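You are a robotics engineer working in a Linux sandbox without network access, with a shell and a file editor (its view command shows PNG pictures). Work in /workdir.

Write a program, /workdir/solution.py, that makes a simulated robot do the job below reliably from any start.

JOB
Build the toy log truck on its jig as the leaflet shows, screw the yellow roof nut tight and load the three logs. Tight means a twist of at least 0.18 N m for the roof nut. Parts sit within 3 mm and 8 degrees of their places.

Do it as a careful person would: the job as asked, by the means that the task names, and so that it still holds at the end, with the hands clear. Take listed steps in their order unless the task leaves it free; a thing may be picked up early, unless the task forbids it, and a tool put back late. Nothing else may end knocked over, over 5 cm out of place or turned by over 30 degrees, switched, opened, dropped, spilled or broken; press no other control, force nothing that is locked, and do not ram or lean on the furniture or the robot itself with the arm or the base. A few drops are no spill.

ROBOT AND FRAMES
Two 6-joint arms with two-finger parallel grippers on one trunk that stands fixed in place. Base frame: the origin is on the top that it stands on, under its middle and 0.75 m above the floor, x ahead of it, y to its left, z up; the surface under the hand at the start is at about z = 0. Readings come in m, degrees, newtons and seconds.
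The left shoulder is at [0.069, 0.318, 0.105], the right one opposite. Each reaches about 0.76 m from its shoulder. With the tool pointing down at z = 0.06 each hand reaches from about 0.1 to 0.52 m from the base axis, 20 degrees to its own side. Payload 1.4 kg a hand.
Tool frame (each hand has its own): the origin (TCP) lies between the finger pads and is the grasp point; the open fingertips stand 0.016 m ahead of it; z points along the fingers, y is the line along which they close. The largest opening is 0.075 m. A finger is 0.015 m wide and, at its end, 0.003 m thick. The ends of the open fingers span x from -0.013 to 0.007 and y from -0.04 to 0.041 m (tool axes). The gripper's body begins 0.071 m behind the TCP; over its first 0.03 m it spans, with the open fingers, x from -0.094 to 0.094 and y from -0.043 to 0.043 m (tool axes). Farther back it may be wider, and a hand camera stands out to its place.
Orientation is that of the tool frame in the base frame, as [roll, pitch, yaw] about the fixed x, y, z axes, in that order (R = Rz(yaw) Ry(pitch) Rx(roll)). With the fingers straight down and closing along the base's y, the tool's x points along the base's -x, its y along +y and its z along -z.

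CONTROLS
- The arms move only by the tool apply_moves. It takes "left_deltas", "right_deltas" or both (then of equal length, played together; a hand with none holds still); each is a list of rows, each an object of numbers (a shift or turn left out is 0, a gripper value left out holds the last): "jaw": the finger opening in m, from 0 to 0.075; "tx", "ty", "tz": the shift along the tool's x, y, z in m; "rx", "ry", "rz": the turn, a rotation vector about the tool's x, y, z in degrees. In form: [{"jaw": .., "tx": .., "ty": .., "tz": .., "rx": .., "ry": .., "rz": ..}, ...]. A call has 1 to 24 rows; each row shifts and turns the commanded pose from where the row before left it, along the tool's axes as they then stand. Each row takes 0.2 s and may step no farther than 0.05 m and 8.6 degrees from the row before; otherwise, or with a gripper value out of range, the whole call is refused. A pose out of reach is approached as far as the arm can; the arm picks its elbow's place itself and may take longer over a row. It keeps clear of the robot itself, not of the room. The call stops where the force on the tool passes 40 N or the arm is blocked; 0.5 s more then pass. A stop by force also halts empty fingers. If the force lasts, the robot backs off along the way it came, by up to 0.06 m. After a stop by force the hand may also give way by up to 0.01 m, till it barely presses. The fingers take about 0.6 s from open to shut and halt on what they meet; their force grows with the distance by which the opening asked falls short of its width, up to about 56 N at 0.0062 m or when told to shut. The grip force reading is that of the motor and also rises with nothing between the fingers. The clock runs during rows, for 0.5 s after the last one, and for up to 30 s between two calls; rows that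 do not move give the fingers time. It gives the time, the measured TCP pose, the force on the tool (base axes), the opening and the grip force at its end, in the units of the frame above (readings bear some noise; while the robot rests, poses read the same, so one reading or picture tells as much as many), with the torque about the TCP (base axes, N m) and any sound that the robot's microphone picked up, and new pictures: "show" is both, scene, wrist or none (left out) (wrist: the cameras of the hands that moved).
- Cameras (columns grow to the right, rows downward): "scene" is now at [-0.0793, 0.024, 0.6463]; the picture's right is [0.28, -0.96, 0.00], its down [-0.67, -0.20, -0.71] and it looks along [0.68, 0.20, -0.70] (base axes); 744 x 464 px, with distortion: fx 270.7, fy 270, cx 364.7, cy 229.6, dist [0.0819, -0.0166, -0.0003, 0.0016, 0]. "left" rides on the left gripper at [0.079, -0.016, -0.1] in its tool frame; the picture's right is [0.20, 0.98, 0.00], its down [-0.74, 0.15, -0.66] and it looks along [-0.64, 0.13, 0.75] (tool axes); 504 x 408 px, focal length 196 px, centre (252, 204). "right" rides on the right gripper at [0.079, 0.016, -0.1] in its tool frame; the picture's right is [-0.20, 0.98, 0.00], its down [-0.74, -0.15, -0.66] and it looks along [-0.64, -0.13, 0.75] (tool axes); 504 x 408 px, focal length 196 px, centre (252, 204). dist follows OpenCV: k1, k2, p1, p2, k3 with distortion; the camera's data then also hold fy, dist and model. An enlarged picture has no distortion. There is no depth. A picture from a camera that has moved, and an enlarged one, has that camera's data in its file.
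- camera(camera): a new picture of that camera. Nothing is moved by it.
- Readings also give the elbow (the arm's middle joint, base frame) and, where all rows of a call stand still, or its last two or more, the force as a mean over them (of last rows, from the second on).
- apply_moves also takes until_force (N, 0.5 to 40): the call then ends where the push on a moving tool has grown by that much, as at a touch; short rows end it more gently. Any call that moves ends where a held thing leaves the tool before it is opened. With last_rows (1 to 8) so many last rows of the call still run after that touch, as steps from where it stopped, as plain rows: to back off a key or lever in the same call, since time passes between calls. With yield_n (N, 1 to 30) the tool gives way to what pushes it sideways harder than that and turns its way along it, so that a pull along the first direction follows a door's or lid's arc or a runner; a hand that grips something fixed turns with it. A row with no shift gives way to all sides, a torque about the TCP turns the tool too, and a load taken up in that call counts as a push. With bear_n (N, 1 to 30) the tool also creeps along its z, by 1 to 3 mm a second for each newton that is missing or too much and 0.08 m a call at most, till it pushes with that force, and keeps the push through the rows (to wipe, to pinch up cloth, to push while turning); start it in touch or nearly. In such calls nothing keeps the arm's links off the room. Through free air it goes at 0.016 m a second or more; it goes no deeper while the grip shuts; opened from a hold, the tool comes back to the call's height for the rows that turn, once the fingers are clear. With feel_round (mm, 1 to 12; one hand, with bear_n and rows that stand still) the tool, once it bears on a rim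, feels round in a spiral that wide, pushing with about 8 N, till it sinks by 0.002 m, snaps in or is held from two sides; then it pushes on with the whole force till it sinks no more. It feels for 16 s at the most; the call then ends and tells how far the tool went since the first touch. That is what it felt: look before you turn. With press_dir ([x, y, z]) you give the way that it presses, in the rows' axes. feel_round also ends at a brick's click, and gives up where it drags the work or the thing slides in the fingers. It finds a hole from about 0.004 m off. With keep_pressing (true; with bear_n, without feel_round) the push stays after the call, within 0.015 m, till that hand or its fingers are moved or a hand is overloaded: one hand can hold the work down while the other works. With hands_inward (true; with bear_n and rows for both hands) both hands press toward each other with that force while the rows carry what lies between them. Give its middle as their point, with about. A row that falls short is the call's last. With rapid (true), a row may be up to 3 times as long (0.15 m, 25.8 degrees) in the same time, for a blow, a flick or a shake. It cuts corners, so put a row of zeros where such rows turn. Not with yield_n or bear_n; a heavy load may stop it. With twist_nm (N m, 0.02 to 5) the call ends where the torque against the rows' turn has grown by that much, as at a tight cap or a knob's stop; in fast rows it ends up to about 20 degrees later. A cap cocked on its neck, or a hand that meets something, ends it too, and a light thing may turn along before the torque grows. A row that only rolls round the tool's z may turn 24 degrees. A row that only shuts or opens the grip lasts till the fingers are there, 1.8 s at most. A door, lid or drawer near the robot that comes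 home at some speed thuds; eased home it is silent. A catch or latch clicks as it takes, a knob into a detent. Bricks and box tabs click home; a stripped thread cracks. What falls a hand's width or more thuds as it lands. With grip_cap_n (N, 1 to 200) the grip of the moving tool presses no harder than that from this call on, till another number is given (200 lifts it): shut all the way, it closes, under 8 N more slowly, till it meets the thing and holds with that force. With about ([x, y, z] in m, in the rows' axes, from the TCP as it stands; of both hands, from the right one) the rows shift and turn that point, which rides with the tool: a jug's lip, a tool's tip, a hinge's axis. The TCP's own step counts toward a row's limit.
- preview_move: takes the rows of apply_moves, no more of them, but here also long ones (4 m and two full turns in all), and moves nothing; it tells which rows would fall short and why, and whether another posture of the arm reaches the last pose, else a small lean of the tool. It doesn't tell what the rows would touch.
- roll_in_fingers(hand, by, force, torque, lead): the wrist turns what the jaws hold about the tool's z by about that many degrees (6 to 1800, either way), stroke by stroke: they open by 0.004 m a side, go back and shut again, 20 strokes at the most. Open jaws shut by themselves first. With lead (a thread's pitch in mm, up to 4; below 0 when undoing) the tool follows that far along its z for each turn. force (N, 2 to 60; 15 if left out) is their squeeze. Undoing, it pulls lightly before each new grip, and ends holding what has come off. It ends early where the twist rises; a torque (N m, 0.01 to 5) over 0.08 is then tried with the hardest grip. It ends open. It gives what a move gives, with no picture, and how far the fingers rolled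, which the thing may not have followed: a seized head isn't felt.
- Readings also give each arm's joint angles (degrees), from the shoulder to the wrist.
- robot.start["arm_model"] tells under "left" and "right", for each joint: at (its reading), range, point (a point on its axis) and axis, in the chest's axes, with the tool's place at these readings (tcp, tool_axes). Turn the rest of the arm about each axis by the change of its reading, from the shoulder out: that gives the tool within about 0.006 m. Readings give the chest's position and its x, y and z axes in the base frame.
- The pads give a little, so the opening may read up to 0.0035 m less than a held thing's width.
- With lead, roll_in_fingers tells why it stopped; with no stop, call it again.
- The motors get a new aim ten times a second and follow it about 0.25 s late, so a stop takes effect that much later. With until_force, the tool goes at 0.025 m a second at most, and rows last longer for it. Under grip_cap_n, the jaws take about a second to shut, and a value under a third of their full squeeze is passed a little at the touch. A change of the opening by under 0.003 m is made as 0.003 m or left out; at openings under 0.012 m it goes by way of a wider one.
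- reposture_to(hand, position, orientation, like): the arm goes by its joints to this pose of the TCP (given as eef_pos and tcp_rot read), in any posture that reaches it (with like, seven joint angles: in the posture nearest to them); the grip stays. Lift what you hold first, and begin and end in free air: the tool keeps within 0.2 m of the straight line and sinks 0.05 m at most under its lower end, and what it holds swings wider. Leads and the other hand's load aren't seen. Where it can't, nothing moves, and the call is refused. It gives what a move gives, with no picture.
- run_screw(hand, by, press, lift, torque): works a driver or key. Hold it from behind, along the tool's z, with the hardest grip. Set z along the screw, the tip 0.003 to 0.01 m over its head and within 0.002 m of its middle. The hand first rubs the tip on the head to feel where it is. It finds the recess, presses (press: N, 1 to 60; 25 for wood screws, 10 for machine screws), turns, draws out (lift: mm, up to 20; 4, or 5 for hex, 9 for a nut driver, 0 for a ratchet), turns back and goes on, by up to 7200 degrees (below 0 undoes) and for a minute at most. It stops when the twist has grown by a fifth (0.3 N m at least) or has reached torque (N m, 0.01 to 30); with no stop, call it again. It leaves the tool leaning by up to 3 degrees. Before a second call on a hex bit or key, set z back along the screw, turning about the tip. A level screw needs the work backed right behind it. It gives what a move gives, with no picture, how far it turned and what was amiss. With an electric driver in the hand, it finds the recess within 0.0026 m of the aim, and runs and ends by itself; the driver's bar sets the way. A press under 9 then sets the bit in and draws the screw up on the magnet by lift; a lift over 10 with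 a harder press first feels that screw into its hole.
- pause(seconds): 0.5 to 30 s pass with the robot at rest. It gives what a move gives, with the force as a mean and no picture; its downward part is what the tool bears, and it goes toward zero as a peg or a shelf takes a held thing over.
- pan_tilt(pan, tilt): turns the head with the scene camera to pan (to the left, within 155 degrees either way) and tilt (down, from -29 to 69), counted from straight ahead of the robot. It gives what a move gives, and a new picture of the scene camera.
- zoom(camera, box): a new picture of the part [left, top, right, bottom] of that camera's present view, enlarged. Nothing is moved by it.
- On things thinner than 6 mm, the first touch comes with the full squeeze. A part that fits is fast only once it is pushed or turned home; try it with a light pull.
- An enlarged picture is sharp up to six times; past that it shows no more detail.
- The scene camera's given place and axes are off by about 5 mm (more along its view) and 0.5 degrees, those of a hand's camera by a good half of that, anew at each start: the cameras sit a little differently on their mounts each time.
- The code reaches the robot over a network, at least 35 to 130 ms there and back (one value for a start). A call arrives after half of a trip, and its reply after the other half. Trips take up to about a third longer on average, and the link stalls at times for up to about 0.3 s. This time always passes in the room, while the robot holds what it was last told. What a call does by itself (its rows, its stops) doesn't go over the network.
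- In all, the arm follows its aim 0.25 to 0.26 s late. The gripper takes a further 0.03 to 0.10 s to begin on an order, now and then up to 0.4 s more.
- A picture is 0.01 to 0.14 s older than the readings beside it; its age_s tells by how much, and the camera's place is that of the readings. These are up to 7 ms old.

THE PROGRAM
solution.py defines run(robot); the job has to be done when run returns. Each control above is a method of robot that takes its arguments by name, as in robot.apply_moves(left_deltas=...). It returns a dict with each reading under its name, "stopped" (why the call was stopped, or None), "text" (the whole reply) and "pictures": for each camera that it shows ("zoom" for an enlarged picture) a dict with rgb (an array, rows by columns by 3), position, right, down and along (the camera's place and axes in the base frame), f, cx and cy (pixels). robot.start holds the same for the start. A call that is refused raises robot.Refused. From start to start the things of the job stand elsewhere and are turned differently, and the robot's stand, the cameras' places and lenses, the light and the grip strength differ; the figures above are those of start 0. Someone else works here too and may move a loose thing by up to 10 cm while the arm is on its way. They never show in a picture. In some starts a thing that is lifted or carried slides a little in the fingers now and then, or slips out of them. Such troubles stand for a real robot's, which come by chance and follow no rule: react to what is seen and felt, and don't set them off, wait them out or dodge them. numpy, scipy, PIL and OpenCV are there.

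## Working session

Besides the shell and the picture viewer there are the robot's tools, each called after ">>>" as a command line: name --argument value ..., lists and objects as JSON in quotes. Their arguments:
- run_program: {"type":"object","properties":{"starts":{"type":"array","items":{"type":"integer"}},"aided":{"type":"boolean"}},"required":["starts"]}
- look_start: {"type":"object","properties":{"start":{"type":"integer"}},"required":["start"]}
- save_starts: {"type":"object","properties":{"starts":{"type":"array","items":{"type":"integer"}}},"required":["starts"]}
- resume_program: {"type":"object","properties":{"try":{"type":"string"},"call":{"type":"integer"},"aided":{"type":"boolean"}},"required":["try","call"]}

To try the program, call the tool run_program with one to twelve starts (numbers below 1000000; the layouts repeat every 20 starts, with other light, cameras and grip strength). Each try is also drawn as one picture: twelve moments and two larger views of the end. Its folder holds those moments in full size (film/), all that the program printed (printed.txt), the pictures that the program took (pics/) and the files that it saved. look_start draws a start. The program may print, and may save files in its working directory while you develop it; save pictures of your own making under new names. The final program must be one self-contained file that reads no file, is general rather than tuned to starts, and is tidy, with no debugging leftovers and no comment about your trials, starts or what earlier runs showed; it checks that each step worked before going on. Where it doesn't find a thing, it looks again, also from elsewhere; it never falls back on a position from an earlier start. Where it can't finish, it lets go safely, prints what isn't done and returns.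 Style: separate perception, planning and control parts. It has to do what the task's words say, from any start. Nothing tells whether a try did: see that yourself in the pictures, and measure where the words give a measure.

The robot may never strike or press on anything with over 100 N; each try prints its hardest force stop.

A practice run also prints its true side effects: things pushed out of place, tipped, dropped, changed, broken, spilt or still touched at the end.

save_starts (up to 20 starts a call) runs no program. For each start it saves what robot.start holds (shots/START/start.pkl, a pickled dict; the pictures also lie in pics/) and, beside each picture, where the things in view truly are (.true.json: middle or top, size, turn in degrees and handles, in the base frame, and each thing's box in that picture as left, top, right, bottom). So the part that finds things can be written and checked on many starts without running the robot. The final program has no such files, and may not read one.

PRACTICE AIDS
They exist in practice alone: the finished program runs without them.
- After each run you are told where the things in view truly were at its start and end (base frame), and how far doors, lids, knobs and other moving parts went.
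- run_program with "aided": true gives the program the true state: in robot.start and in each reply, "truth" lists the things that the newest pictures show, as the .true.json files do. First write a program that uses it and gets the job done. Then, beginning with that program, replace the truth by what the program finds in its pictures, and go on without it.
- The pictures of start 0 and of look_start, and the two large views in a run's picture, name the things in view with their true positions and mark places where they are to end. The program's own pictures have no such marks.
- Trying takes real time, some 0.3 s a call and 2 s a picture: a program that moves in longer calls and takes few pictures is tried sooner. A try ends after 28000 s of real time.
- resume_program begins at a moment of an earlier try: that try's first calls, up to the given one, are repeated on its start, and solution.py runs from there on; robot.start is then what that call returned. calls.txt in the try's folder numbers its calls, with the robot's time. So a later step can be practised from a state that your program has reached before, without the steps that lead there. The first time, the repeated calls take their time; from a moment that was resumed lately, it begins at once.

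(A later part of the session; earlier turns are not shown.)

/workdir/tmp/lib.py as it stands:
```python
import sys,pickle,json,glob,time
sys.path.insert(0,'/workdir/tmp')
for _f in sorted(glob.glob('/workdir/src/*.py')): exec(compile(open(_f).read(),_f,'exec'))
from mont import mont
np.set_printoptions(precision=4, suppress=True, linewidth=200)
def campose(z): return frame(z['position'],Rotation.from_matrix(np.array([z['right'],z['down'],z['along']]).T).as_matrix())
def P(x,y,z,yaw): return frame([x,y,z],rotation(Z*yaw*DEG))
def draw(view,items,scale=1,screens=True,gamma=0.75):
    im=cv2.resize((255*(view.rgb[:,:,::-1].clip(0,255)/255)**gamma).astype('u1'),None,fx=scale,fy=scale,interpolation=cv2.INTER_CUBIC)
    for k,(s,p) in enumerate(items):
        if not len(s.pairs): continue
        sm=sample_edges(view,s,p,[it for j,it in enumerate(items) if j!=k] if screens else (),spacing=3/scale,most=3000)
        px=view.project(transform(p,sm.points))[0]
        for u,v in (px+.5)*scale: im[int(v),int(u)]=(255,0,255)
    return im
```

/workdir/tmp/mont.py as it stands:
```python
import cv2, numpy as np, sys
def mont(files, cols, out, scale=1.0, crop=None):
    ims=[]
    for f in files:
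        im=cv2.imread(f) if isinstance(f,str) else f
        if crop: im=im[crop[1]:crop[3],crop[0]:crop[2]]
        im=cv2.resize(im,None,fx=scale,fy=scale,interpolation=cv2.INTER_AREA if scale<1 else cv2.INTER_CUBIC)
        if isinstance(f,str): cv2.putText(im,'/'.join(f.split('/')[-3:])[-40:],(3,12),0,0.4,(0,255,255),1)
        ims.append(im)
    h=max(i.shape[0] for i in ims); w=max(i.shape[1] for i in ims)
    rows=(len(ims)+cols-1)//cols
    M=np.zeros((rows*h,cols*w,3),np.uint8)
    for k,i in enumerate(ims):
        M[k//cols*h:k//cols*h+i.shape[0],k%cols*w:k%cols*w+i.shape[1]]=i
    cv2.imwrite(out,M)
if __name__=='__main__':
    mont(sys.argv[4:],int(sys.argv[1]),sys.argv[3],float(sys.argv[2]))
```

```bash
cd /workdir; cp -r src backup/src_0900; grep -n "=====" runs/014_start0/log.txt; awk '/===== deck/{f=1} f' runs/014_start0/log.txt | grep -v " v[0-9]" | cut -c1-190 | sed -n 1,100p
```

```text
45:[  53.9 c31] ===== rear wheel set cpu 33 wall 73
101:[  89.7 c77] ===== middle wheel set cpu 38 wall 120
163:[ 127.8 c128] ===== front wheel set cpu 45 wall 170
222:[ 172.0 c177] ===== deck cpu 55 wall 229
250:[ 205.6 c203] ===== deck cpu 58 wall 265
[ 172.0 c177] ===== deck cpu 55 wall 229
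[ 172.0 c177] plan (379,627,31) face 89 lean 9 -> (228,660,31) face -30 lean 9 STOP w 60 cost 0.8
[ 175.3 c178]     jaw 0.075 0.075
[ 183.0 c180]     move 90 (378,626,73) face 89 lean 9 miss [0.5, 0.5, -1.6, -0.2, 0.0, 0.3] F [1.0, 0.3, 0.4] 
[ 184.5 c183]     move 1 (379,626,71) face 89 lean 9 miss [-0.0, 0.3, -0.3, 0.1, -0.1, 0.0] F [-2.5, -1.8, -0.2] 
[ 185.5 c184]     move 1 (380,627,58) face 89 lean 9 miss [-1.2, -0.5, -1.0, 0.1, -0.1, 0.0] F [1.6, 1.0, 1.0] guarded
[ 186.5 c185]     move 1 (378,627,41) face 89 lean 9 miss [0.6, -0.0, 1.6, 0.3, -0.1, -0.1] F [2.9, 2.0, 0.6] guarded
[ 187.8 c187]     move 1 (379,627,31) face 90 lean 9 miss [-0.3, -0.8, -0.0, 0.2, 0.0, -0.1] F [0.8, 0.5, 0.5] guarded
[ 189.6 c189]     jaw 0 0.0595
[ 190.8 c190]     move 2 (378,626,65) face 89 lean 8 miss [0.7, 1.2, 6.7, 0.7, -0.7, -0.0] F [-4.2, -5.7, -4.5] 
[ 190.8 c191] taken [-0.8, -0.0, 0.4, 0.0, -0.2, 0.0]
[ 195.8 c192]     move 55 (226,660,65) face -30 lean 9 miss [1.1, 0.1, 5.8, 0.7, -0.5, -0.1] F [0.7, 1.9, -1.4] 
[ 197.1 c194]     move 1 (228,660,56) face -30 lean 9 miss [-0.3, -0.1, 0.4, 0.1, 0.0, 0.1] F [0.1, 1.0, -2.1] guarded
[ 198.1 c195]     move 1 (227,659,47) face -30 lean 9 miss [0.6, 1.4, 1.8, 0.2, 0.1, -0.1] F [0.8, 1.2, -1.3] guarded
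[ 199.1 c196]     move 1 (227,659,42) face -30 lean 9 miss [0.3, 1.1, -1.1, -0.2, 0.1, -0.1] F [0.4, 0.5, -0.6] guarded
[ 200.4 c198]     move 1 (227,659,40) face -30 lean 9 miss [0.5, 1.4, -0.1, 0.2, 0.1, -0.2] F [-0.7, -1.6, -1.9] guarded
[ 201.4 c199]     move 1 (228,660,37) face -30 lean 9 miss [-0.4, 0.5, -0.4, -0.0, 0.2, -0.1] F [-0.9, 1.0, -1.2] guarded
[ 202.4 c200]     move 1 (227,660,37) face -30 lean 9 miss [0.0, 0.5, -2.2, -0.1, 0.2, -0.1] F [0.1, 0.7, 1.2] guarded
[ 203.4 c201]     move 1 (228,660,37) face -30 lean 9 miss [-0.2, 0.4, -0.1, 0.1, -0.0, 0.0] F [-2.3, -1.6, -2.4] guarded
[ 204.4 c202]     jaw 0.066 0.0665
[ 205.6 c203]     move 4 (228,662,79) face -30 lean 9 miss [-0.9, -2.0, -2.2, -0.5, 0.2, -0.0] F [-1.0, -0.2, -0.1] 
[ 205.6 c203] ===== deck cpu 58 wall 265
[ 205.6 c207] plan (229,663,31) face -30 lean 0 -> (341,324,62) face 89 lean 0 direct w 60 cost 1.1
[ 211.3 c208]     jaw 0.075 0.075
[ 212.7 c209]     move 11 (230,664,74) face -30 lean 1 miss [-0.7, -1.2, -3.1, -0.4, 0.4, 0.1] F [0.5, 0.9, 0.7] 
[ 214.5 c212]     move 1 (227,659,74) face -30 lean 0 miss [-0.2, 0.9, 1.4, 0.2, -0.2, -0.1] F [1.1, 1.8, -0.6] 
[ 215.5 c213]     move 1 (227,660,62) face -30 lean 0 miss [0.3, -0.3, -2.4, -0.3, 0.1, -0.2] F [-0.2, 0.3, 1.2] guarded
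[ 216.5 c214]     move 1 (227,660,48) face -30 lean 1 miss [-0.0, -0.6, -2.4, -0.6, 0.2, -0.1] F [0.8, 0.1, 1.8] guarded
[ 217.8 c216]     move 1 (227,660,38) face -30 lean 0 miss [0.1, -0.6, -2.6, -0.3, 0.2, -0.1] F [-0.2, -0.2, 0.6] guarded
[ 219.0 c218]     move 1 (228,660,37) face -30 lean 0 miss [-0.6, 0.0, -2.4, -0.2, 0.2, -0.1] F [-0.4, -0.1, -0.1] 
[ 220.0 c219]     move 1 (228,660,37) face -30 lean 0 miss [-0.6, -0.2, -2.2, -0.2, 0.2, -0.1] F [0.0, 0.2, 1.0] 
[ 221.6 c220]     jaw 0 0.0595
[ 222.8 c221]     move 2 (226,659,73) face -30 lean 0 miss [1.4, 0.3, 3.5, 0.5, -0.4, -0.1] F [-0.6, -2.6, -3.8] 
[ 222.8 c222] taken [0.6, -0.1, 1.9, 0.1, -0.0, 0.0]
[ 229.0 c223]     move 73 (343,328,167) face 89 lean 1 miss [-1.5, -4.0, -1.4, -1.3, 0.9, 0.2] F [0.4, 0.2, -1.1] 
[ 229.0 c226]   seat h 101.0 [-7.2, -0.1, 102.8, 1.2, 1.7, -0.0] in hand [0.6, -0.1, 1.8, 0.4, 0.0, 0.1]
[ 229.0 c226] gate 0.091
[ 230.8 c227]     move 1 (341,325,157) face 90 lean 1 miss [0.3, -1.3, 1.1, -0.0, -0.6, -0.4] F [-0.2, 0.1, -1.9] 
[ 231.8 c228]     move 1 (341,325,157) face 89 lean 1 miss [0.3, -0.5, 1.1, -0.1, -0.5, -0.1] F [5.1, 0.8, 1.2] 
[ 232.8 c229]     move 1 (341,324,157) face 89 lean 1 miss [0.2, 0.4, 1.3, 0.0, -0.2, -0.1] F [-4.2, -1.2, -4.5] 
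[ 232.8 c232]   seat h 94.0 [0.6, -0.9, 92.6, 0.1, 0.1, -0.0] in hand [0.6, -0.1, 1.8, 0.4, 0.1, 0.1]
[ 234.5 c233]     move 1 (341,325,152) face 89 lean 1 miss [-0.4, -0.8, 0.2, -0.1, -0.1, -0.1] F [-0.2, 0.0, -0.7] guarded
[ 235.5 c234]     move 1 (341,324,149) face 89 lean 1 miss [-0.1, 0.1, -0.4, -0.0, -0.2, -0.0] F [0.6, 0.2, -0.2] guarded
[ 235.5 c237]   seat h 84.0 [1.0, -1.6, 84.6, -0.2, -0.0, -0.2] in hand [0.6, -0.1, 1.8, 0.4, 0.1, 0.1]
[ 237.2 c238]     move 1 (341,324,135) face 89 lean 1 miss [0.1, -0.3, 1.0, 0.0, -0.2, 0.0] F [4.1, 1.0, 0.7] guarded
[ 238.2 c239]     move 1 (340,324,124) face 89 lean 1 miss [0.6, 0.2, -0.1, 0.2, -0.3, 0.1] F [1.4, 0.2, -1.0] guarded
[ 238.2 c242]   seat h 59.6 [0.3, -0.5, 59.0, -0.3, 0.1, -0.0] in hand [0.7, -0.1, 1.7, 0.4, 0.1, 0.1]
[ 240.2 c243]     move 1 (341,324,111) face 89 lean 1 miss [0.3, 0.2, 0.5, -0.1, -0.3, -0.0] F [0.8, 0.7, -0.2] guarded
[ 241.2 c244]     move 1 (340,324,100) face 89 lean 1 miss [0.5, 0.2, -1.0, -0.0, -0.1, -0.0] F [0.8, 0.0, -1.3] guarded
[ 241.2 c247]   seat h 35.0 [0.4, -0.7, 36.3, -0.0, 0.1, 0.0] in hand [0.7, -0.1, 1.7, 0.4, 0.1, 0.1]
[ 241.2 c247] gate 0.03
[ 243.1 c248]     move 1 (341,325,98) face 89 lean 1 miss [-0.1, -0.4, -0.8, -0.1, -0.0, -0.1] F [0.5, 0.2, -1.3] 
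[ 244.1 c249]     move 1 (341,324,98) face 89 lean 1 miss [-0.1, -0.4, -0.8, -0.1, -0.0, -0.1] F [0.6, -0.7, -0.8] 
[ 245.1 c250]     move 1 (341,324,98) face 89 lean 1 miss [0.0, -0.3, -0.7, -0.1, -0.0, -0.1] F [0.4, -0.9, -0.6] 
[ 245.1 c253]   seat h 33.0 [0.4, -0.4, 33.7, -0.0, 0.1, 0.1] in hand [0.7, -0.1, 1.7, 0.4, 0.1, 0.1]
[ 246.8 c254]     move 1 (341,325,94) face 90 lean 1 miss [-0.2, -0.6, 0.4, -0.1, -0.0, -0.2] F [1.0, 0.5, -0.7] guarded
[ 247.8 c255]     move 1 (341,324,92) face 89 lean 1 miss [0.1, 0.0, -1.1, -0.1, -0.0, -0.1] F [-0.2, -0.3, 0.2] guarded
[ 248.9 c256]     move 1 (341,324,90) face 89 lean 1 miss [0.0, -0.1, -2.5, -0.1, 0.0, -0.1] F [1.6, 0.7, 1.6] guarded
[ 249.9 c257]     move 1 (340,324,86) face 89 lean 0 miss [0.7, -0.2, -2.9, 0.1, 0.1, -0.1] F [-0.2, 0.5, 1.2] guarded
[ 250.9 c258]     move 1 (340,324,86) face 90 lean 1 miss [0.9, -0.4, -0.1, 0.1, -0.1, -0.2] F [-0.4, -0.6, -1.8] guarded
[ 250.9 c261]   seat h 23.0 [0.2, -0.7, 22.3, 0.1, -3.0, 0.0] in hand [1.4, -0.1, 1.8, 0.4, 2.9, 0.0]
[ 252.9 c262]     move 1 (341,323,84) face 89 lean 3 miss [-0.0, 0.1, -4.5, 0.5, 0.3, -0.0] F [2.7, 3.2, 4.9] guarded
[ 253.9 c263]     move 1 (341,323,84) face 89 lean 2 miss [0.1, 0.1, -11.3, 0.5, 0.4, -0.0] F [2.8, 2.6, 11.0] guarded
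[ 253.9 c266]   seat h 8.0 [0.0, -0.7, 19.9, 0.4, -4.2, 0.1] in hand [2.3, -0.1, 1.8, 0.4, 6.7, -0.0]
[ 256.0 c267]     move 1 (340,323,84) face 89 lean 6 miss [0.1, -0.0, -11.8, 0.6, 0.9, -0.0] F [0.9, 3.5, 8.2] guarded
[ 256.0 c270]   seat h 8.0 [0.1, -0.6, 20.0, 0.7, -4.3, 0.0] in hand [3.2, -0.0, 1.7, 0.2, 10.5, -0.0]
[ 258.1 c271]     move 1 (340,322,83) face 90 lean 10 miss [0.0, -0.0, -11.7, 0.7, 0.8, -0.0] F [2.2, 2.2, 9.3] guarded
[ 258.1 c274]   seat h 8.0 [0.0, -0.6, 20.0, 0.8, -4.3, 0.0] in hand [3.9, -0.0, 1.6, 0.1, 14.2, -0.0]
[ 260.2 c275]     move 1 (340,321,83) face 90 lean 14 miss [0.0, 0.2, -11.6, 0.4, 0.8, 0.1] F [-0.1, 2.0, 8.7] guarded
[ 260.2 c278]   seat h 8.0 [0.0, -0.5, 20.0, 0.7, -4.2, -0.1] in hand [4.8, -0.0, 1.3, 0.0, 18.2, -0.0]
[ 262.5 c279]     move 1 (340,321,82) face 90 lean 18 miss [-0.0, 0.2, -11.3, 0.3, 0.8, 0.1] F [-0.5, 2.1, 7.6] guarded
[ 262.5 c282]   seat h 8.0 [0.0, -0.4, 19.9, 0.7, -4.2, -0.1] in hand [5.6, 0.0, 1.1, -0.2, 22.3, -0.0]
[ 264.7 c283]     move 1 (340,320,82) face 90 lean 22 miss [0.1, 0.3, -11.7, 0.2, 1.0, 0.2] F [-0.4, 2.1, 8.5] guarded
[ 264.7 c286]   seat h 8.0 [-0.0, -0.4, 19.9, 0.8, -4.2, -0.1] in hand [6.6, 0.1, 1.0, -0.3, 26.5, -0.0]
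[ 266.8 c287]     move 1 (341,320,82) face 90 lean 26 miss [-0.2, -0.1, -11.6, 0.5, 1.0, 0.1] F [-3.4, 1.3, 7.3] guarded
[ 266.8 c290]   seat h 8.0 [-0.1, -0.3, 19.9, 1.0, -4.2, -0.2] in hand [7.5, 0.1, 0.8, -0.4, 30.5, 0.0]
[ 269.3 c291]     move 1 (341,320,81) face 90 lean 30 miss [-0.4, -0.1, -11.3, 0.2, 1.1, 0.1] F [-0.9, 1.3, 8.4] guarded
[ 269.3 c294]   seat h 8.0 [-0.0, -0.3, 19.9, 1.1, -4.3, -0.3] in hand [8.3, 0.2, 0.5, -0.4, 34.7, 0.1]
[ 269.3 c294] MISHAP in slide_down the deck sticks on its way down
```

```bash
cd /workdir; grep -n "=====" runs/014_start1/log.txt; awk '/===== roof nut/{f=1} f' runs/014_start1/log.txt | grep -v " v[0-9]" | cut -c1-190 | sed -n 1,140p; ls runs/014_start1 | head -30
```

```text
45:[  51.9 c31] ===== rear wheel set cpu 31 wall 82
91:[  82.0 c69] ===== middle wheel set cpu 36 wall 118
150:[ 120.6 c118] ===== front wheel set cpu 44 wall 168
202:[ 162.4 c162] ===== deck cpu 52 wall 220
231:[ 196.4 c189] ===== deck cpu 56 wall 255
320:[ 254.1 c264] ===== hood cpu 66 wall 340
366:[ 290.1 c302] ===== cab cpu 74 wall 396
450:[ 339.2 c371] ===== roof cpu 83 wall 476
516:[ 387.2 c427] ===== roof nut cpu 90 wall 546
[ 387.2 c427] ===== roof nut cpu 90 wall 546
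[ 387.2 c427] plan (266,186,32) face -103 lean 10 -> (336,289,147) face -11 lean 10 direct w 29 cost 0.8
[ 390.8 c428]     jaw 0.044 0.0439
[ 396.0 c429]     move 46 (268,183,70) face -103 lean 10 miss [-2.2, 2.6, 2.3, 0.3, -0.3, -0.1] F [-2.6, 0.4, -0.9] 
[ 397.6 c432]     move 1 (266,186,72) face -103 lean 10 miss [-0.5, -0.7, 0.1, -0.1, -0.2, -0.0] F [-0.6, 0.0, -0.4] 
[ 398.6 c433]     move 1 (265,186,57) face -103 lean 10 miss [0.3, -0.1, 0.2, 0.1, -0.0, 0.0] F [0.6, 0.0, 0.6] guarded
[ 399.6 c434]     move 1 (265,187,42) face -103 lean 10 miss [0.4, -1.0, 1.0, 0.1, -0.1, -0.1] F [0.8, -1.3, 1.2] guarded
[ 400.8 c436]     move 1 (265,186,31) face -103 lean 10 miss [0.6, 0.0, 1.1, 0.0, 0.1, -0.1] F [0.1, 1.6, 1.1] guarded
[ 402.2 c438]     move 1 (265,186,31) face -103 lean 10 miss [0.2, -0.3, 1.4, -0.1, 0.1, 0.0] F [0.6, 1.1, -0.3] 
[ 403.1 c439]     move 1 (265,186,32) face -103 lean 10 miss [0.3, -0.8, 0.1, -0.1, -0.0, -0.0] F [-0.4, 0.6, -0.8] 
[ 405.0 c440]     jaw 0 0.0281
[ 406.2 c441]     move 2 (266,186,72) face -103 lean 10 miss [-0.4, 0.5, 0.4, -0.1, -0.5, 0.0] F [0.0, 0.6, -2.3] 
[ 406.2 c442] taken [-0.4, 0.0, 0.3, -0.0, 0.0, 0.0]
[ 410.7 c443]     move 44 (334,288,166) face -11 lean 10 miss [1.7, 1.6, -1.1, 0.7, 0.2, 0.4] F [3.5, -0.3, 3.4] 
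[ 410.7 c446]   seat h 18.0 [1.7, -2.2, 20.0, 0.1, -0.5, -0.0] in hand [-0.2, 0.2, 0.4, -0.1, 0.3, 0.0]
[ 412.5 c447]     move 1 (336,290,159) face -11 lean 10 miss [0.0, -0.8, -0.9, 0.1, -0.0, -0.0] F [0.7, -0.1, 3.0] 
[ 413.4 c448]     move 1 (336,289,160) face -11 lean 10 miss [0.1, -0.4, -1.2, 0.1, -0.0, -0.1] F [-0.4, -0.1, -0.3] 
[ 414.4 c449]     move 1 (336,289,159) face -11 lean 10 miss [-0.3, -0.4, -0.6, 0.0, -0.0, -0.1] F [1.2, 0.0, 2.0] 
[ 414.4 c452]   seat h 11.0 [-1.1, 0.1, 12.0, -0.0, 0.0, 0.0] in hand [-0.2, 0.2, 0.5, 0.0, 0.4, -0.0]
[ 416.1 c453]     move 1 (336,289,159) face -11 lean 10 miss [-0.2, -0.5, -0.7, -0.0, 0.0, 0.1] F [0.3, 1.4, 1.1] 
[ 417.1 c454]     move 1 (336,290,159) face -11 lean 10 miss [-0.2, -0.6, -0.7, -0.0, 0.0, -0.0] F [-0.1, -0.2, 0.9] 
[ 418.1 c455]     move 1 (335,289,159) face -11 lean 10 miss [0.3, 0.0, -0.2, -0.0, -0.1, 0.1] F [1.4, 0.4, 1.0] 
[ 418.1 c458]   seat h 11.0 [-0.3, -0.4, 11.4, -0.1, 0.0, 0.0] in hand [-0.2, 0.3, 0.5, 0.0, 0.4, -0.0]
[ 419.7 c459]     move 1 (337,289,156) face -11 lean 11 miss [-1.4, 0.1, -0.8, 0.1, 0.2, 0.0] F [1.0, 0.7, 1.2] guarded
[ 420.7 c460]     move 1 (337,289,155) face -11 lean 11 miss [-1.0, -0.1, -2.3, 0.0, 0.2, -0.0] F [2.4, -0.1, 2.8] guarded
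[ 421.6 c461]     move 1 (336,290,155) face -11 lean 11 miss [-0.2, -0.8, -5.3, -0.0, 0.6, -0.1] F [3.7, -0.4, 6.4] guarded
[ 421.6 c464]   seat h 8.0 [-0.3, -1.3, 7.4, 0.2, 0.4, 0.0] in hand [2.2, 0.2, 0.4, -0.4, 0.7, 0.1]
[ 421.6 c464] stroke -84.0 108.0
[ 427.0 c465]     move 39 (337,289,154) face -94 lean 11 miss [-0.1, 0.1, -1.6, 0.2, 0.3, -0.7] F [0.2, -0.5, 1.2] guarded
[ 427.0 c465] M [0.05, 0.16, 0.05] None 
[ 427.0 c468]   seat h 8.0 [-0.4, -0.2, 6.6, 0.5, -0.0, -0.0] in hand [2.5, 0.2, 0.0, -0.7, 0.9, 0.1]
[ 427.0 c468] stroke -84.0 108.0
[ 428.7 c469]     move 1 (338,289,154) face -94 lean 11 miss [-0.6, -0.1, -0.2, -0.0, 0.1, 0.0] F [-0.5, 0.4, -0.3] guarded
[ 430.0 c470]     jaw 0.036 0.036
[ 437.2 c472]     move 29 (336,287,153) face 97 lean 11 miss [1.0, 1.7, 0.8, -0.2, -0.0, -0.2] F [-1.8, -0.1, -1.8] 
[ 438.2 c473]     jaw 0 0.0281
[ 448.5 c475]     move 39 (337,288,152) face -94 lean 12 miss [0.4, 0.2, -1.3, 0.6, 0.2, -0.5] F [-0.9, -1.0, 0.8] guarded
[ 448.5 c475] M [-0.05, 0.1, -0.01] None 
[ 448.5 c478]   seat h 8.0 [-0.3, -0.2, 5.9, 0.3, -0.5, -0.0] in hand [3.3, 0.3, -0.7, -0.8, 1.2, 0.1]
[ 448.5 c478] stroke -84.0 112.0
[ 450.2 c479]     move 1 (338,289,153) face -94 lean 12 miss [-0.7, -0.9, 0.2, 0.1, -0.1, -0.2] F [-1.4, -0.8, 0.5] guarded
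[ 451.2 c480]     jaw 0.036 0.036
[ 458.4 c482]     move 29 (338,291,152) face 101 lean 12 miss [-1.3, -0.7, 0.5, -0.3, 0.1, -0.1] F [-2.3, 0.1, -1.2] 
[ 459.4 c483]     jaw 0 0.029
[ 471.0 c485]     move 39 (338,287,152) face -94 lean 12 miss [-0.8, 0.8, -1.7, 0.5, -0.0, -0.5] F [-1.0, 0.6, 0.3] guarded
[ 471.0 c485] M [-0.09, -0.14, 0.03] None 
[ 471.0 c488]   seat h 8.0 [-0.2, 0.2, 5.2, -2.2, -0.2, 0.0] in hand [4.9, -0.1, -1.2, 1.5, 1.7, -0.3]
[ 471.0 c488] stroke -96.0 96.0
[ 472.7 c489]     move 1 (338,288,152) face -94 lean 12 miss [-1.1, -0.4, 0.1, 0.2, -0.2, -0.1] F [-3.2, -0.3, 0.0] guarded
[ 473.9 c490]     jaw 0.036 0.0356
[ 481.1 c492]     move 29 (340,292,152) face 85 lean 12 miss [-2.1, -0.2, 0.2, 0.1, -0.1, 0.0] F [-0.5, -0.2, -1.6] 
[ 482.1 c493]     jaw 0 0.0287
[ 493.2 c495]     move 39 (335,288,151) face -107 lean 12 miss [1.2, -0.8, -2.1, -0.0, 0.1, -0.5] F [-1.7, -0.2, 1.7] guarded
[ 493.2 c495] M [-0.08, 0.19, 0.0] None 
[ 493.2 c498]   seat h 8.0 [-0.2, -0.7, 4.7, -0.8, -0.1, 0.0] in hand [5.0, -0.2, -1.6, 2.2, 1.5, -0.4]
[ 493.2 c498] stroke -100.0 96.0
[ 494.9 c499]     move 1 (335,287,151) face -107 lean 12 miss [-0.6, -0.1, -0.2, 0.1, 0.1, 0.0] F [1.2, 0.5, 1.9] guarded
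[ 495.9 c500]     jaw 0.036 0.0356
[ 503.1 c502]     move 29 (336,291,150) face 85 lean 12 miss [1.6, 0.3, 1.4, -0.1, 0.1, -0.3] F [1.8, -2.4, 1.2] 
[ 504.1 c503]     jaw 0 0.029
[ 514.5 c505]     move 39 (334,288,149) face -111 lean 12 miss [1.1, -1.2, -1.5, -0.1, 0.2, -0.1] F [0.1, -2.3, 3.2] guarded
[ 514.5 c505] M [0.22, 0.2, 0.06] None 
[ 514.5 c508]   seat h 8.0 [-0.5, -1.1, 3.8, -0.1, -0.4, 0.0] in hand [5.0, -0.1, -2.4, 2.1, 1.3, -0.4]
[ 514.5 c508] stroke -104.0 100.0
[ 516.2 c509]     move 1 (334,287,149) face -112 lean 12 miss [-0.5, -0.4, -0.0, 0.1, -0.0, 0.2] F [0.8, -1.9, 2.8] guarded
[ 517.1 c510]     jaw 0.036 0.036
[ 524.3 c512]     move 29 (336,295,148) face 89 lean 12 miss [1.5, -2.7, 1.5, -0.3, 0.2, -0.1] F [-2.1, 0.1, -1.9] 
[ 525.3 c513]     jaw 0 0.0271
[ 535.7 c515]     move 39 (333,285,148) face -115 lean 12 miss [1.8, 1.3, -1.2, -0.0, -0.1, -0.2] F [-1.4, -1.3, 2.4] guarded
[ 535.7 c515] M [0.04, 0.12, 0.04] None 
[ 535.7 c518]   seat h 8.0 [-0.4, -0.7, 3.5, -1.2, 1.8, -0.0] in hand [7.9, -0.2, -4.8, 3.4, 3.0, -0.6]
[ 535.7 c518] stroke -104.0 96.0
[ 537.4 c519]     move 1 (333,284,148) face -116 lean 12 miss [-0.3, 0.6, -0.2, 0.1, 0.1, 0.1] F [2.3, 0.1, 2.4] guarded
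[ 538.7 c520]     jaw 0.036 0.036
[ 545.9 c522]     move 29 (337,295,146) face 85 lean 14 miss [0.3, -0.2, 1.2, 0.2, -0.0, -0.3] F [-2.7, -0.7, -1.6] 
[ 546.9 c523]     jaw 0 0.029
[ 558.7 c525]     move 39 (334,284,145) face -115 lean 14 miss [-1.4, -0.4, -1.0, -0.1, 0.1, -0.3] F [-1.0, -1.9, -1.0] guarded
[ 558.7 c525] M [0.2, 0.06, 0.01] None 
[ 558.7 c528]   seat h 8.0 [-0.2, -0.2, 2.7, 0.2, -0.3, -0.0] in hand [8.0, -0.6, -5.1, 3.3, 3.0, -0.6]
[ 558.7 c528] stroke -104.0 96.0
[ 560.5 c529]     move 1 (335,284,146) face -116 lean 14 miss [-1.2, -0.2, -0.2, 0.0, -0.1, 0.1] F [1.1, -1.6, 0.5] guarded
[ 562.0 c530]     jaw 0.036 0.0356
[ 569.3 c532]     move 29 (340,294,145) face 84 lean 14 miss [-1.6, 0.1, 1.1, -0.2, -0.3, 0.0] F [5.3, 0.0, 2.8] 
[ 570.3 c533]     jaw 0 0.0271
[ 580.7 c535]     move 39 (333,285,145) face -115 lean 13 miss [1.3, -1.3, -1.8, -0.6, -0.1, -0.1] F [-0.9, -1.2, 0.5] guarded
[ 580.7 c535] M [0.07, 0.13, 0.05] None 
[ 580.7 c538]   seat h 8.0 [-0.4, -1.0, 1.9, -0.5, 0.4, 0.0] in hand [7.8, -0.3, -5.9, 3.2, 3.2, -0.6]
[ 580.7 c538] stroke -104.0 96.0
[ 582.4 c539]     move 1 (333,284,145) face -116 lean 13 miss [-0.4, -0.2, -0.2, -0.0, -0.1, 0.0] F [0.7, 0.5, -0.1] guarded
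[ 583.4 c540]     jaw 0.036 0.036
[ 590.6 c542]     move 29 (337,295,146) face 85 lean 14 miss [0.6, -0.6, -1.1, -0.1, 0.3, -0.1] F [-2.4, 0.0, -0.8] 
[ 591.6 c543]     jaw 0 0.0287
[ 602.0 c545]     move 39 (332,282,146) face -115 lean 14 miss [0.9, 1.3, -3.8, -0.1, -0.4, -0.2] F [0.1, -2.8, 2.6] guarded
[ 602.0 c545] M [0.18, 0.18, 0.04] None 
[ 602.0 c548]   seat h 8.0 [-0.1, -0.4, 1.6, 1.9, 3.1, 0.0] in hand [11.8, 0.1, -5.8, 1.8, 7.5, -0.3]
[ 602.0 c548] stroke -92.0 100.0
[ 604.1 c549]     move 1 (332,280,145) face -116 lean 14 miss [-0.6, 1.4, 0.2, -0.1, -0.1, 0.0] F [-1.3, 0.7, 0.3] guarded
[ 605.4 c550]     jaw 0.036 0.0363
[ 612.6 c552]     move 29 (337,296,147) face 89 lean 18 miss [0.1, 0.8, -1.2, -0.2, 0.0, -0.6] F [0.4, -0.1, 0.6] 
[ 613.6 c553]     jaw 0 0.0274
[ 623.6 c555]     move 39 (336,282,147) face -103 lean 18 miss [-2.1, -0.7, -3.4, -0.1, 0.7, -0.3] F [-1.1, -1.0, 0.1] guarded
[ 623.6 c555] M [0.01, 0.0, 0.04] None 
[ 623.6 c558]   seat h 8.0 [-0.0, -0.1, 0.9, 0.3, 3.0, 0.0] in hand [12.8, -1.0, -4.1, 2.8, 10.8, -0.5]
[ 623.6 c558] stroke -92.0 92.0
[ 625.3 c559]     move 1 (336,281,148) face -104 lean 18 miss [-0.6, -0.1, -0.3, 0.1, 0.2, -0.0] F [0.6, -0.6, 0.8] guarded
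[ 626.6 c560]     jaw 0.036 0.036
[ 633.8 c562]     move 29 (339,296,147) face 80 lean 22 miss [-0.7, -0.2, 1.2, -0.2, -0.2, -0.3] F [-1.9, 0.1, -1.9] 
[ 634.8 c563]     jaw 0 0.0271
[ 646.4 c565]     move 39 (335,282,146) face -103 lean 21 miss [0.6, -0.2, -1.6, 0.0, 0.2, -0.5] F [-0.4, -0.6, 0.3] guarded
[ 646.4 c565] M [-0.01, 0.13, 0.02] None 
[ 646.4 c568]   seat h 8.0 [0.1, -0.4, 0.1, 0.5, 6.2, 0.0] in hand [14.2, -1.2, -5.1, 3.3, 17.4, -0.6]
[ 646.4 c568] stroke -88.0 88.0
[ 648.1 c569]     move 1 (335,280,147) face -104 lean 21 miss [-0.2, 0.4, -0.1, 0.1, -0.0, -0.0] F [-1.4, 0.2, 0.3] guarded
[ 649.0 c570]     jaw 0.036 0.036
[ 656.4 c572]     move 29 (339,297,147) face 76 lean 28 miss [-0.3, -1.3, 0.6, 0.1, 0.1, -0.3] F [-1.8, 0.6, -1.1] 
[ 657.4 c573]     jaw 0 0.0267
[ 667.2 c575] BLOCKED time: 667.2
left_eef_pos: [0.3448, 0.2831, 0.1492]
left_tcp_rot: [176.5, 29.3, 113.7]
left_force: [-1.8, 0.3, -0.6]
left_moment: [0.03, 0.07, -0.02]
left_width: 0.0267
left_grip_force: 50.9
left_joint angles: [-4.1, -6.7, 0.0, 105.9, 66.6, 63.9, -66.2]
left_elbow: [0.0491, 0.299, 0.3671]
right_eef_p
[ 667.2 c575] MISHAP in follow the arm was stopped (stopped in row 9 (left hand): the torque grew by the amount asked; the commanded pose is now the measured one)
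calls.txt
film
film.png
log.pkl
log.txt
pics
printed.txt
solution.py
state_118.bin
state_162.bin
state_189.bin
state_264.bin
state_302.bin
state_31.bin
state_371.bin
state_427.bin
state_69.bin
```

```bash
cd /workdir; grep -E "c2(5[0-9]|6[0-9])\]   v" runs/014_start0/log.txt | cut -c1-200
```

```text
[ 245.1 c251]   v128 left f196 wheel 0.74/40 d0.5,0.1; wheel 0.43/19 d0.4,0.1; deck 0.92/186 d0.0,0.0; hood 0.60/100 d0.3,0.1; roof  0.93/20 d0.2,0.1
[ 245.1 c252]   v129 left f685 chass 0.59/53 d0.2,0.0; wheel 0.54/46 d0.1,0.0; deck 0.89/216 d0.0,0.0
[ 245.1 c253]   v130 scene f1603 chass 0.57/116 d0.1,0.0; wheel 0.80/172 d0.1,0.0; wheel 0.72/180 d0.0,0.0; wheel 0.78/178 d0.0,0.0; deck 0.87/308 d0.0,0.1
[ 250.9 c259]   v131 left f196 wheel 0.37/89 d1.3,0.2; wheel 0.43/16 d1.7,0.3; wheel 0.10/21 d0.1,0.0; deck 0.96/181 d0.8,2.9; hood 0.64/92 d2.8,0.4; roof  0.89/18 d0.3,0.1
[ 250.9 c260]   v132 left f687 chass 0.58/60 d0.8,0.2; wheel 0.58/43 d0.2,0.1; wheel 0.70/45 d0.4,0.2; deck 0.94/195 d0.0,0.1
[ 250.9 c261]   v133 scene f1622 chass 0.59/99 d0.0,0.0; wheel 0.76/191 d0.1,0.0; wheel 0.72/179 d0.0,0.0; wheel 0.77/174 d0.0,0.0; deck 0.87/324 d0.5,0.1
[ 253.9 c264]   v134 left f196 chass 0.64/37 d1.7,0.2; wheel 0.32/85 d0.7,0.1; wheel 0.30/16 d0.3,0.1; wheel 0.39/21 d0.5,0.1; deck 0.96/179 d1.1,3.8; roof  0.91/20 d0.4,0.1; hood 0.63/103 d0.2,0.1
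[ 253.9 c265]   v135 left f685 chass 0.61/70 d0.1,0.0; wheel 0.53/45 d0.2,0.1; wheel 0.53/23 d0.3,0.1; deck 0.94/172 d0.0,0.1
[ 253.9 c266]   v136 scene f1603 chass 0.57/95 d0.1,0.0; wheel 0.75/189 d0.1,0.0; wheel 0.71/175 d0.1,0.0; wheel 0.73/170 d0.1,0.0; deck 0.88/318 d0.3,0.1
[ 256.0 c268]   v137 left f196 chass 0.63/40 d1.3,0.2; wheel 0.35/78 d1.0,0.2; wheel 0.44/20 d0.3,0.1; deck 0.96/175 d0.9,3.8; wheel 0.26/24 d0.2,0.1; roof  0.85/23 d0.6,0.2; hood 0.64/103 d0.4,0.1
[ 256.0 c269]   v138 left f687 chass 0.64/68 d0.1,0.0; wheel 0.59/49 d0.1,0.0; wheel 0.60/29 d0.2,0.1; deck 0.93/151 d0.1,0.2
```

```bash
cd /workdir; python tmp/show.py 014_start0 2 1.2 128 129 130r 133r 132 133
```

```text
(no output)
```

View /workdir/tmp/m.png

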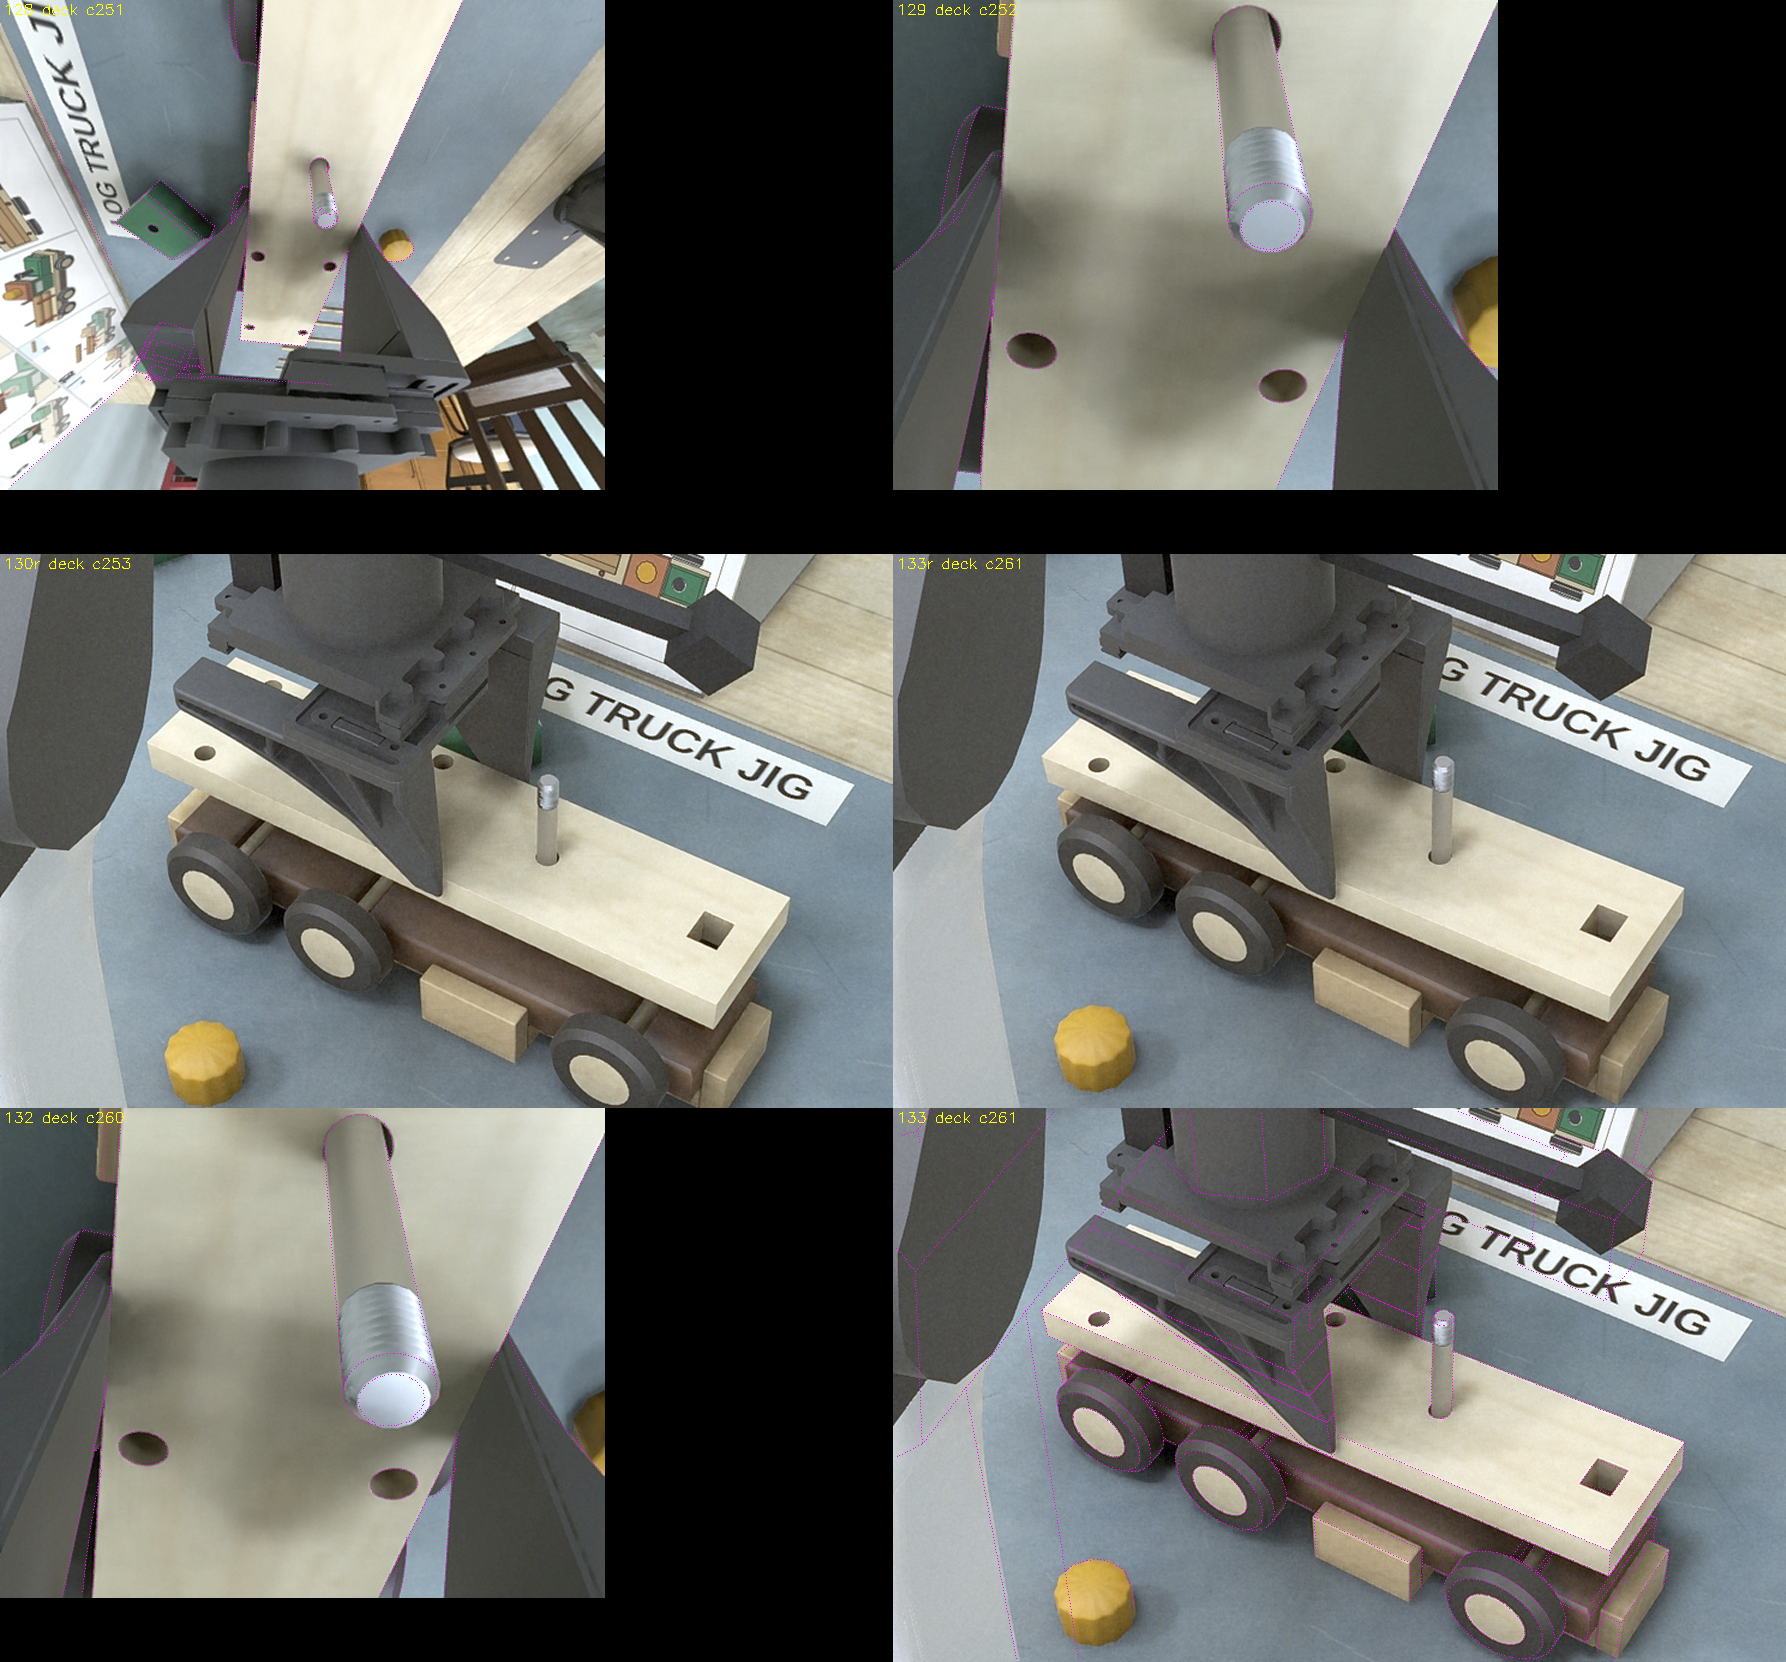

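```bash
cd /workdir; cat tmp/edit.py; cat tmp/plan_test.py; cat tmp/lib.py | head -60; grep -v " v[0-9]" runs/014_start4/log.txt | sed -n '1,40p' | cut -c1-170 | grep -v move
```

```text
def sub(path, old, new):
    path='/workdir/src/'+path if '/' not in path else path
    s=open(path).read(); assert s.count(old)==1,(path,old,s.count(old)); open(path,'w').write(s.replace(old,new))
def cut(path, start, end, new):
    path='/workdir/src/'+path if '/' not in path else path
    s=open(path).read(); assert s.count(start)==1,(path,start,s.count(start)); i=s.index(start); j=s.index(end,i+1) if end else len(s); open(path,'w').write(s[:i]+new+s[j:])
exec(open('/workdir/tmp/lib.py').read())
np.set_printoptions(precision=0)
NAMES={'wheel set':WHEELS,'truck deck':DECK,'truck cab':CAB,'truck hood':HOOD,'cab roof':ROOF,'exhaust stack':STACK,'load stake':STAKE,'toy log':LOG,'roof nut':NUT}
def true_bench(n):
    b=Bench(pickle.load(open(f'/workdir/shots/{n}/start.pkl','rb'))); c=spread(1,1)
    b.add(MAT,P(.352,.331,0,0),c); b.add(LEAFLET,P(.55,.586,0,0),c); ch=b.add(CHASSIS,P(.342,.332,.025,-90),c); b.add(JIG,np.eye(4),c,ch); b.add(RACK,P(.347,.08,.011,0),c)
    T=json.load(open(f'/workdir/shots/{n}/pics/000_scene.true.json'))['things']
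    for t in T:
        k=NAMES.get(t['name']); x,y,z=t['centre']
        if k is None: continue
        if k is WHEELS: ax=ON_SIDE['+x']
        elif k is LOG: ax=rotation(Z*np.pi/2)@ON_SIDE['+x']
        else: ax=rotation(Z*t['yaw']*DEG)@rotation(Y*t['tilt']*DEG)
        b.add(k,frame(np.array([x,y,z])-ax@k.shape.middle,ax),c)
    return b
def descr(b,p):
    q=b.kinematics.inverse(p); return f"face{np.arctan2(-p[1,0],-p[0,0])/DEG:5.0f} lean{np.arccos(-p[2,2])/DEG*np.sign(-p[2,0]+1e-9):4.0f} z{p[2,3]/MM:4.0f} m{b.kinematics.margin(q)/DEG:3.0f}"
def teleport(b,p): b.belief.move_hand(b.hand,p)
def simulate(n,verbose=True,only=None):
    b=true_bench(n); pl=Planner(b); teleport(b,frame([.3,.3,.2],tool_axes(0,.3))); out=[]
    for seat in leaflet_steps():
        loose=[t for t in b.all(seat.kind) if t.parent is None]
        if not loose: print(n,'no',seat.name); continue
        t=loose[0]
        for hop in range(4):
            t0=time.time(); tr=pl.transfer(t,seat); t1=time.time()
            if tr is None: print(n,seat.name,'NO PLAN',f'{t1-t0:.1f}s'); break
            tool=t.world()@tr.grasp.tool; b.opening=tr.grasp.opening(TAKING_ROOM)
            r1=pl.route(raised(tool,LIFT)); teleport(b,raised(tool,LIFT)); t.pose,t.parent=inverse(tr.grasp.tool),b.hand; b.opening=tr.grasp.width
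            r2=pl.route(raised(tr.hand,tr.lift)); teleport(b,tr.hand); t.pose,t.parent=t.world(),None; teleport(b,raised(tr.hand,tr.lift))
            top=lambda r: 'NONE' if r is None else f'{max(p[2,3] for p in r)/MM:.0f}/{len(r)}'
            if verbose or not tr.direct or r1 is None or r2 is None or seat.kind in (only or ()): print(n,f'{seat.name:16}',f'w{tr.grasp.width/MM:.0f} c{tr.grasp.cost:.1f}',descr(b,tool),'->',descr(b,tr.hand),'' if tr.direct else 'STOP',top(r1),top(r2),f'{t1-t0:.1f}s {time.time()-t1:.1f}s')
            if tr.direct: break
            rest=max(t.kind.rests,key=lambda r:r.axes[2]@t.pose[2,:3] if len(t.kind.symmetries)<4 else -abs(r.axes[2,2]-t.pose[2,2]))
            if abs(rest.axes[2,2]-t.pose[2,2])>.05:
                up=t.pose[:3,:3].T@Z; want=rest.axes[2] if len(t.kind.symmetries)<4 else np.r_[unit(up[:2])*np.hypot(*rest.axes[2,:2]),rest.axes[2,2]]
                t.pose=frame([*t.pose[:2,3],.011+rest.height*MM],t.pose[:3,:3]@rotation_between(want,up))
        ch=b.one(CHASSIS); t.pose,t.parent=inverse(ch.pose)@b.seat_pose(seat),ch
if __name__=='__main__' and len(sys.argv)>1:
    for n in sys.argv[2:]: simulate(int(n),sys.argv[1]=='v',only=[k for k in NAMES.values() if k.name in sys.argv[1].split(',')])
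import sys,pickle,json,glob,time
sys.path.insert(0,'/workdir/tmp')
for _f in sorted(glob.glob('/workdir/src/*.py')): exec(compile(open(_f).read(),_f,'exec'))
from mont import mont
np.set_printoptions(precision=4, suppress=True, linewidth=200)
def campose(z): return frame(z['position'],Rotation.from_matrix(np.array([z['right'],z['down'],z['along']]).T).as_matrix())
def P(x,y,z,yaw): return frame([x,y,z],rotation(Z*yaw*DEG))
def draw(view,items,scale=1,screens=True,gamma=0.75):
    im=cv2.resize((255*(view.rgb[:,:,::-1].clip(0,255)/255)**gamma).astype('u1'),None,fx=scale,fy=scale,interpolation=cv2.INTER_CUBIC)
    for k,(s,p) in enumerate(items):
        if not len(s.pairs): continue
        sm=sample_edges(view,s,p,[it for j,it in enumerate(items) if j!=k] if screens else (),spacing=3/scale,most=3000)
        px=view.project(transform(p,sm.points))[0]
        for u,v in (px+.5)*scale: im[int(v),int(u)]=(255,0,255)
    return im
[  53.8 c28]     jaw 0.025 0.0251
[  55.2 c30]     jaw 0.075 0.0749
[  55.2 c31]     mat [356.4 326.2   5.5] yaw -0.5 z-axis [-0. -0.  1.]
[  55.2 c31]     leaflet [638.  525.8 131. ] yaw 0.2 z-axis [-0. -0.  1.]
[  55.2 c31]     chassis [347.2 328.8  79.5] yaw -90.5 z-axis [ 0. -0.  1.]
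[  55.2 c31]     jig [346.9 328.9  23.5] yaw -90.5 z-axis [ 0. -0.  1.]
[  55.2 c31]     stake rack [350.5  76.8  17.3] yaw -0.6 z-axis [-0. -0.  1.]
[  55.2 c31]     cab [428.7 437.1  44. ] yaw 65.3 z-axis [0. 0. 1.]
[  55.2 c31]     deck [384.2 627.3  20. ] yaw -90.6 z-axis [-0.  0.  1.]
[  55.2 c31]     wheel set [268.6 526.7  34.9] yaw 178.1 z-axis [-1.    0.01  0.  ]
[  55.2 c31]     hood [479.2 626.3  26.1] yaw -90.2 z-axis [ 0. -0.  1.]
[  55.2 c31]     roof [493.8 711.3  19.3] yaw 5.2 z-axis [-0. -0.  1.]
[  55.2 c31]     roof nut [240.1 297.8  21.9] yaw 5.8 z-axis [-0.  0.  1.]
[  55.2 c31]     exhaust stack [454.  -56.5  33. ] yaw 0.2 z-axis [-0. -0.  1.]
[  55.2 c31]     stake [249.5  77.5  39. ] yaw -0.1 z-axis [ 0. -0.  1.]
[  55.2 c31]     stake [299.4  77.   39. ] yaw 1.1 z-axis [-0. -0.  1.]
[  55.2 c31]     stake [398.6  76.4  39. ] yaw -1.8 z-axis [-0. -0.  1.]
[  55.2 c31]     stake [347.   76.4  39. ] yaw 0.1 z-axis [0. 0. 1.]
[  55.2 c31]     log [267.  -34.6  19.9] yaw -167.7 z-axis [ 0.01  1.   -0.  ]
[  55.2 c31]     log [338.3 -35.7  20. ] yaw -96.7 z-axis [ 0.  1. -0.]
[  55.2 c31]     log [407.4 -35.8  19.9] yaw -93.9 z-axis [ 0.02  1.   -0.  ]
[  55.2 c31]     wheel set [269.3 611.5  35. ] yaw 112.7 z-axis [ 1.   -0.01 -0.  ]
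[  55.2 c31]     wheel set [270.2 696.6  35. ] yaw -168.9 z-axis [-1.    0.01  0.  ]
[  55.2 c31] ===== rear wheel set cpu 34 wall 84
[  55.2 c31] plan (230,527,61) face 89 lean 0 -> (309,422,62) face 90 lean 0 direct w 15 cost 0.8
[  57.7 c32]     jaw 0.03 0.03
[  70.2 c45]     jaw 0 0.0139
```

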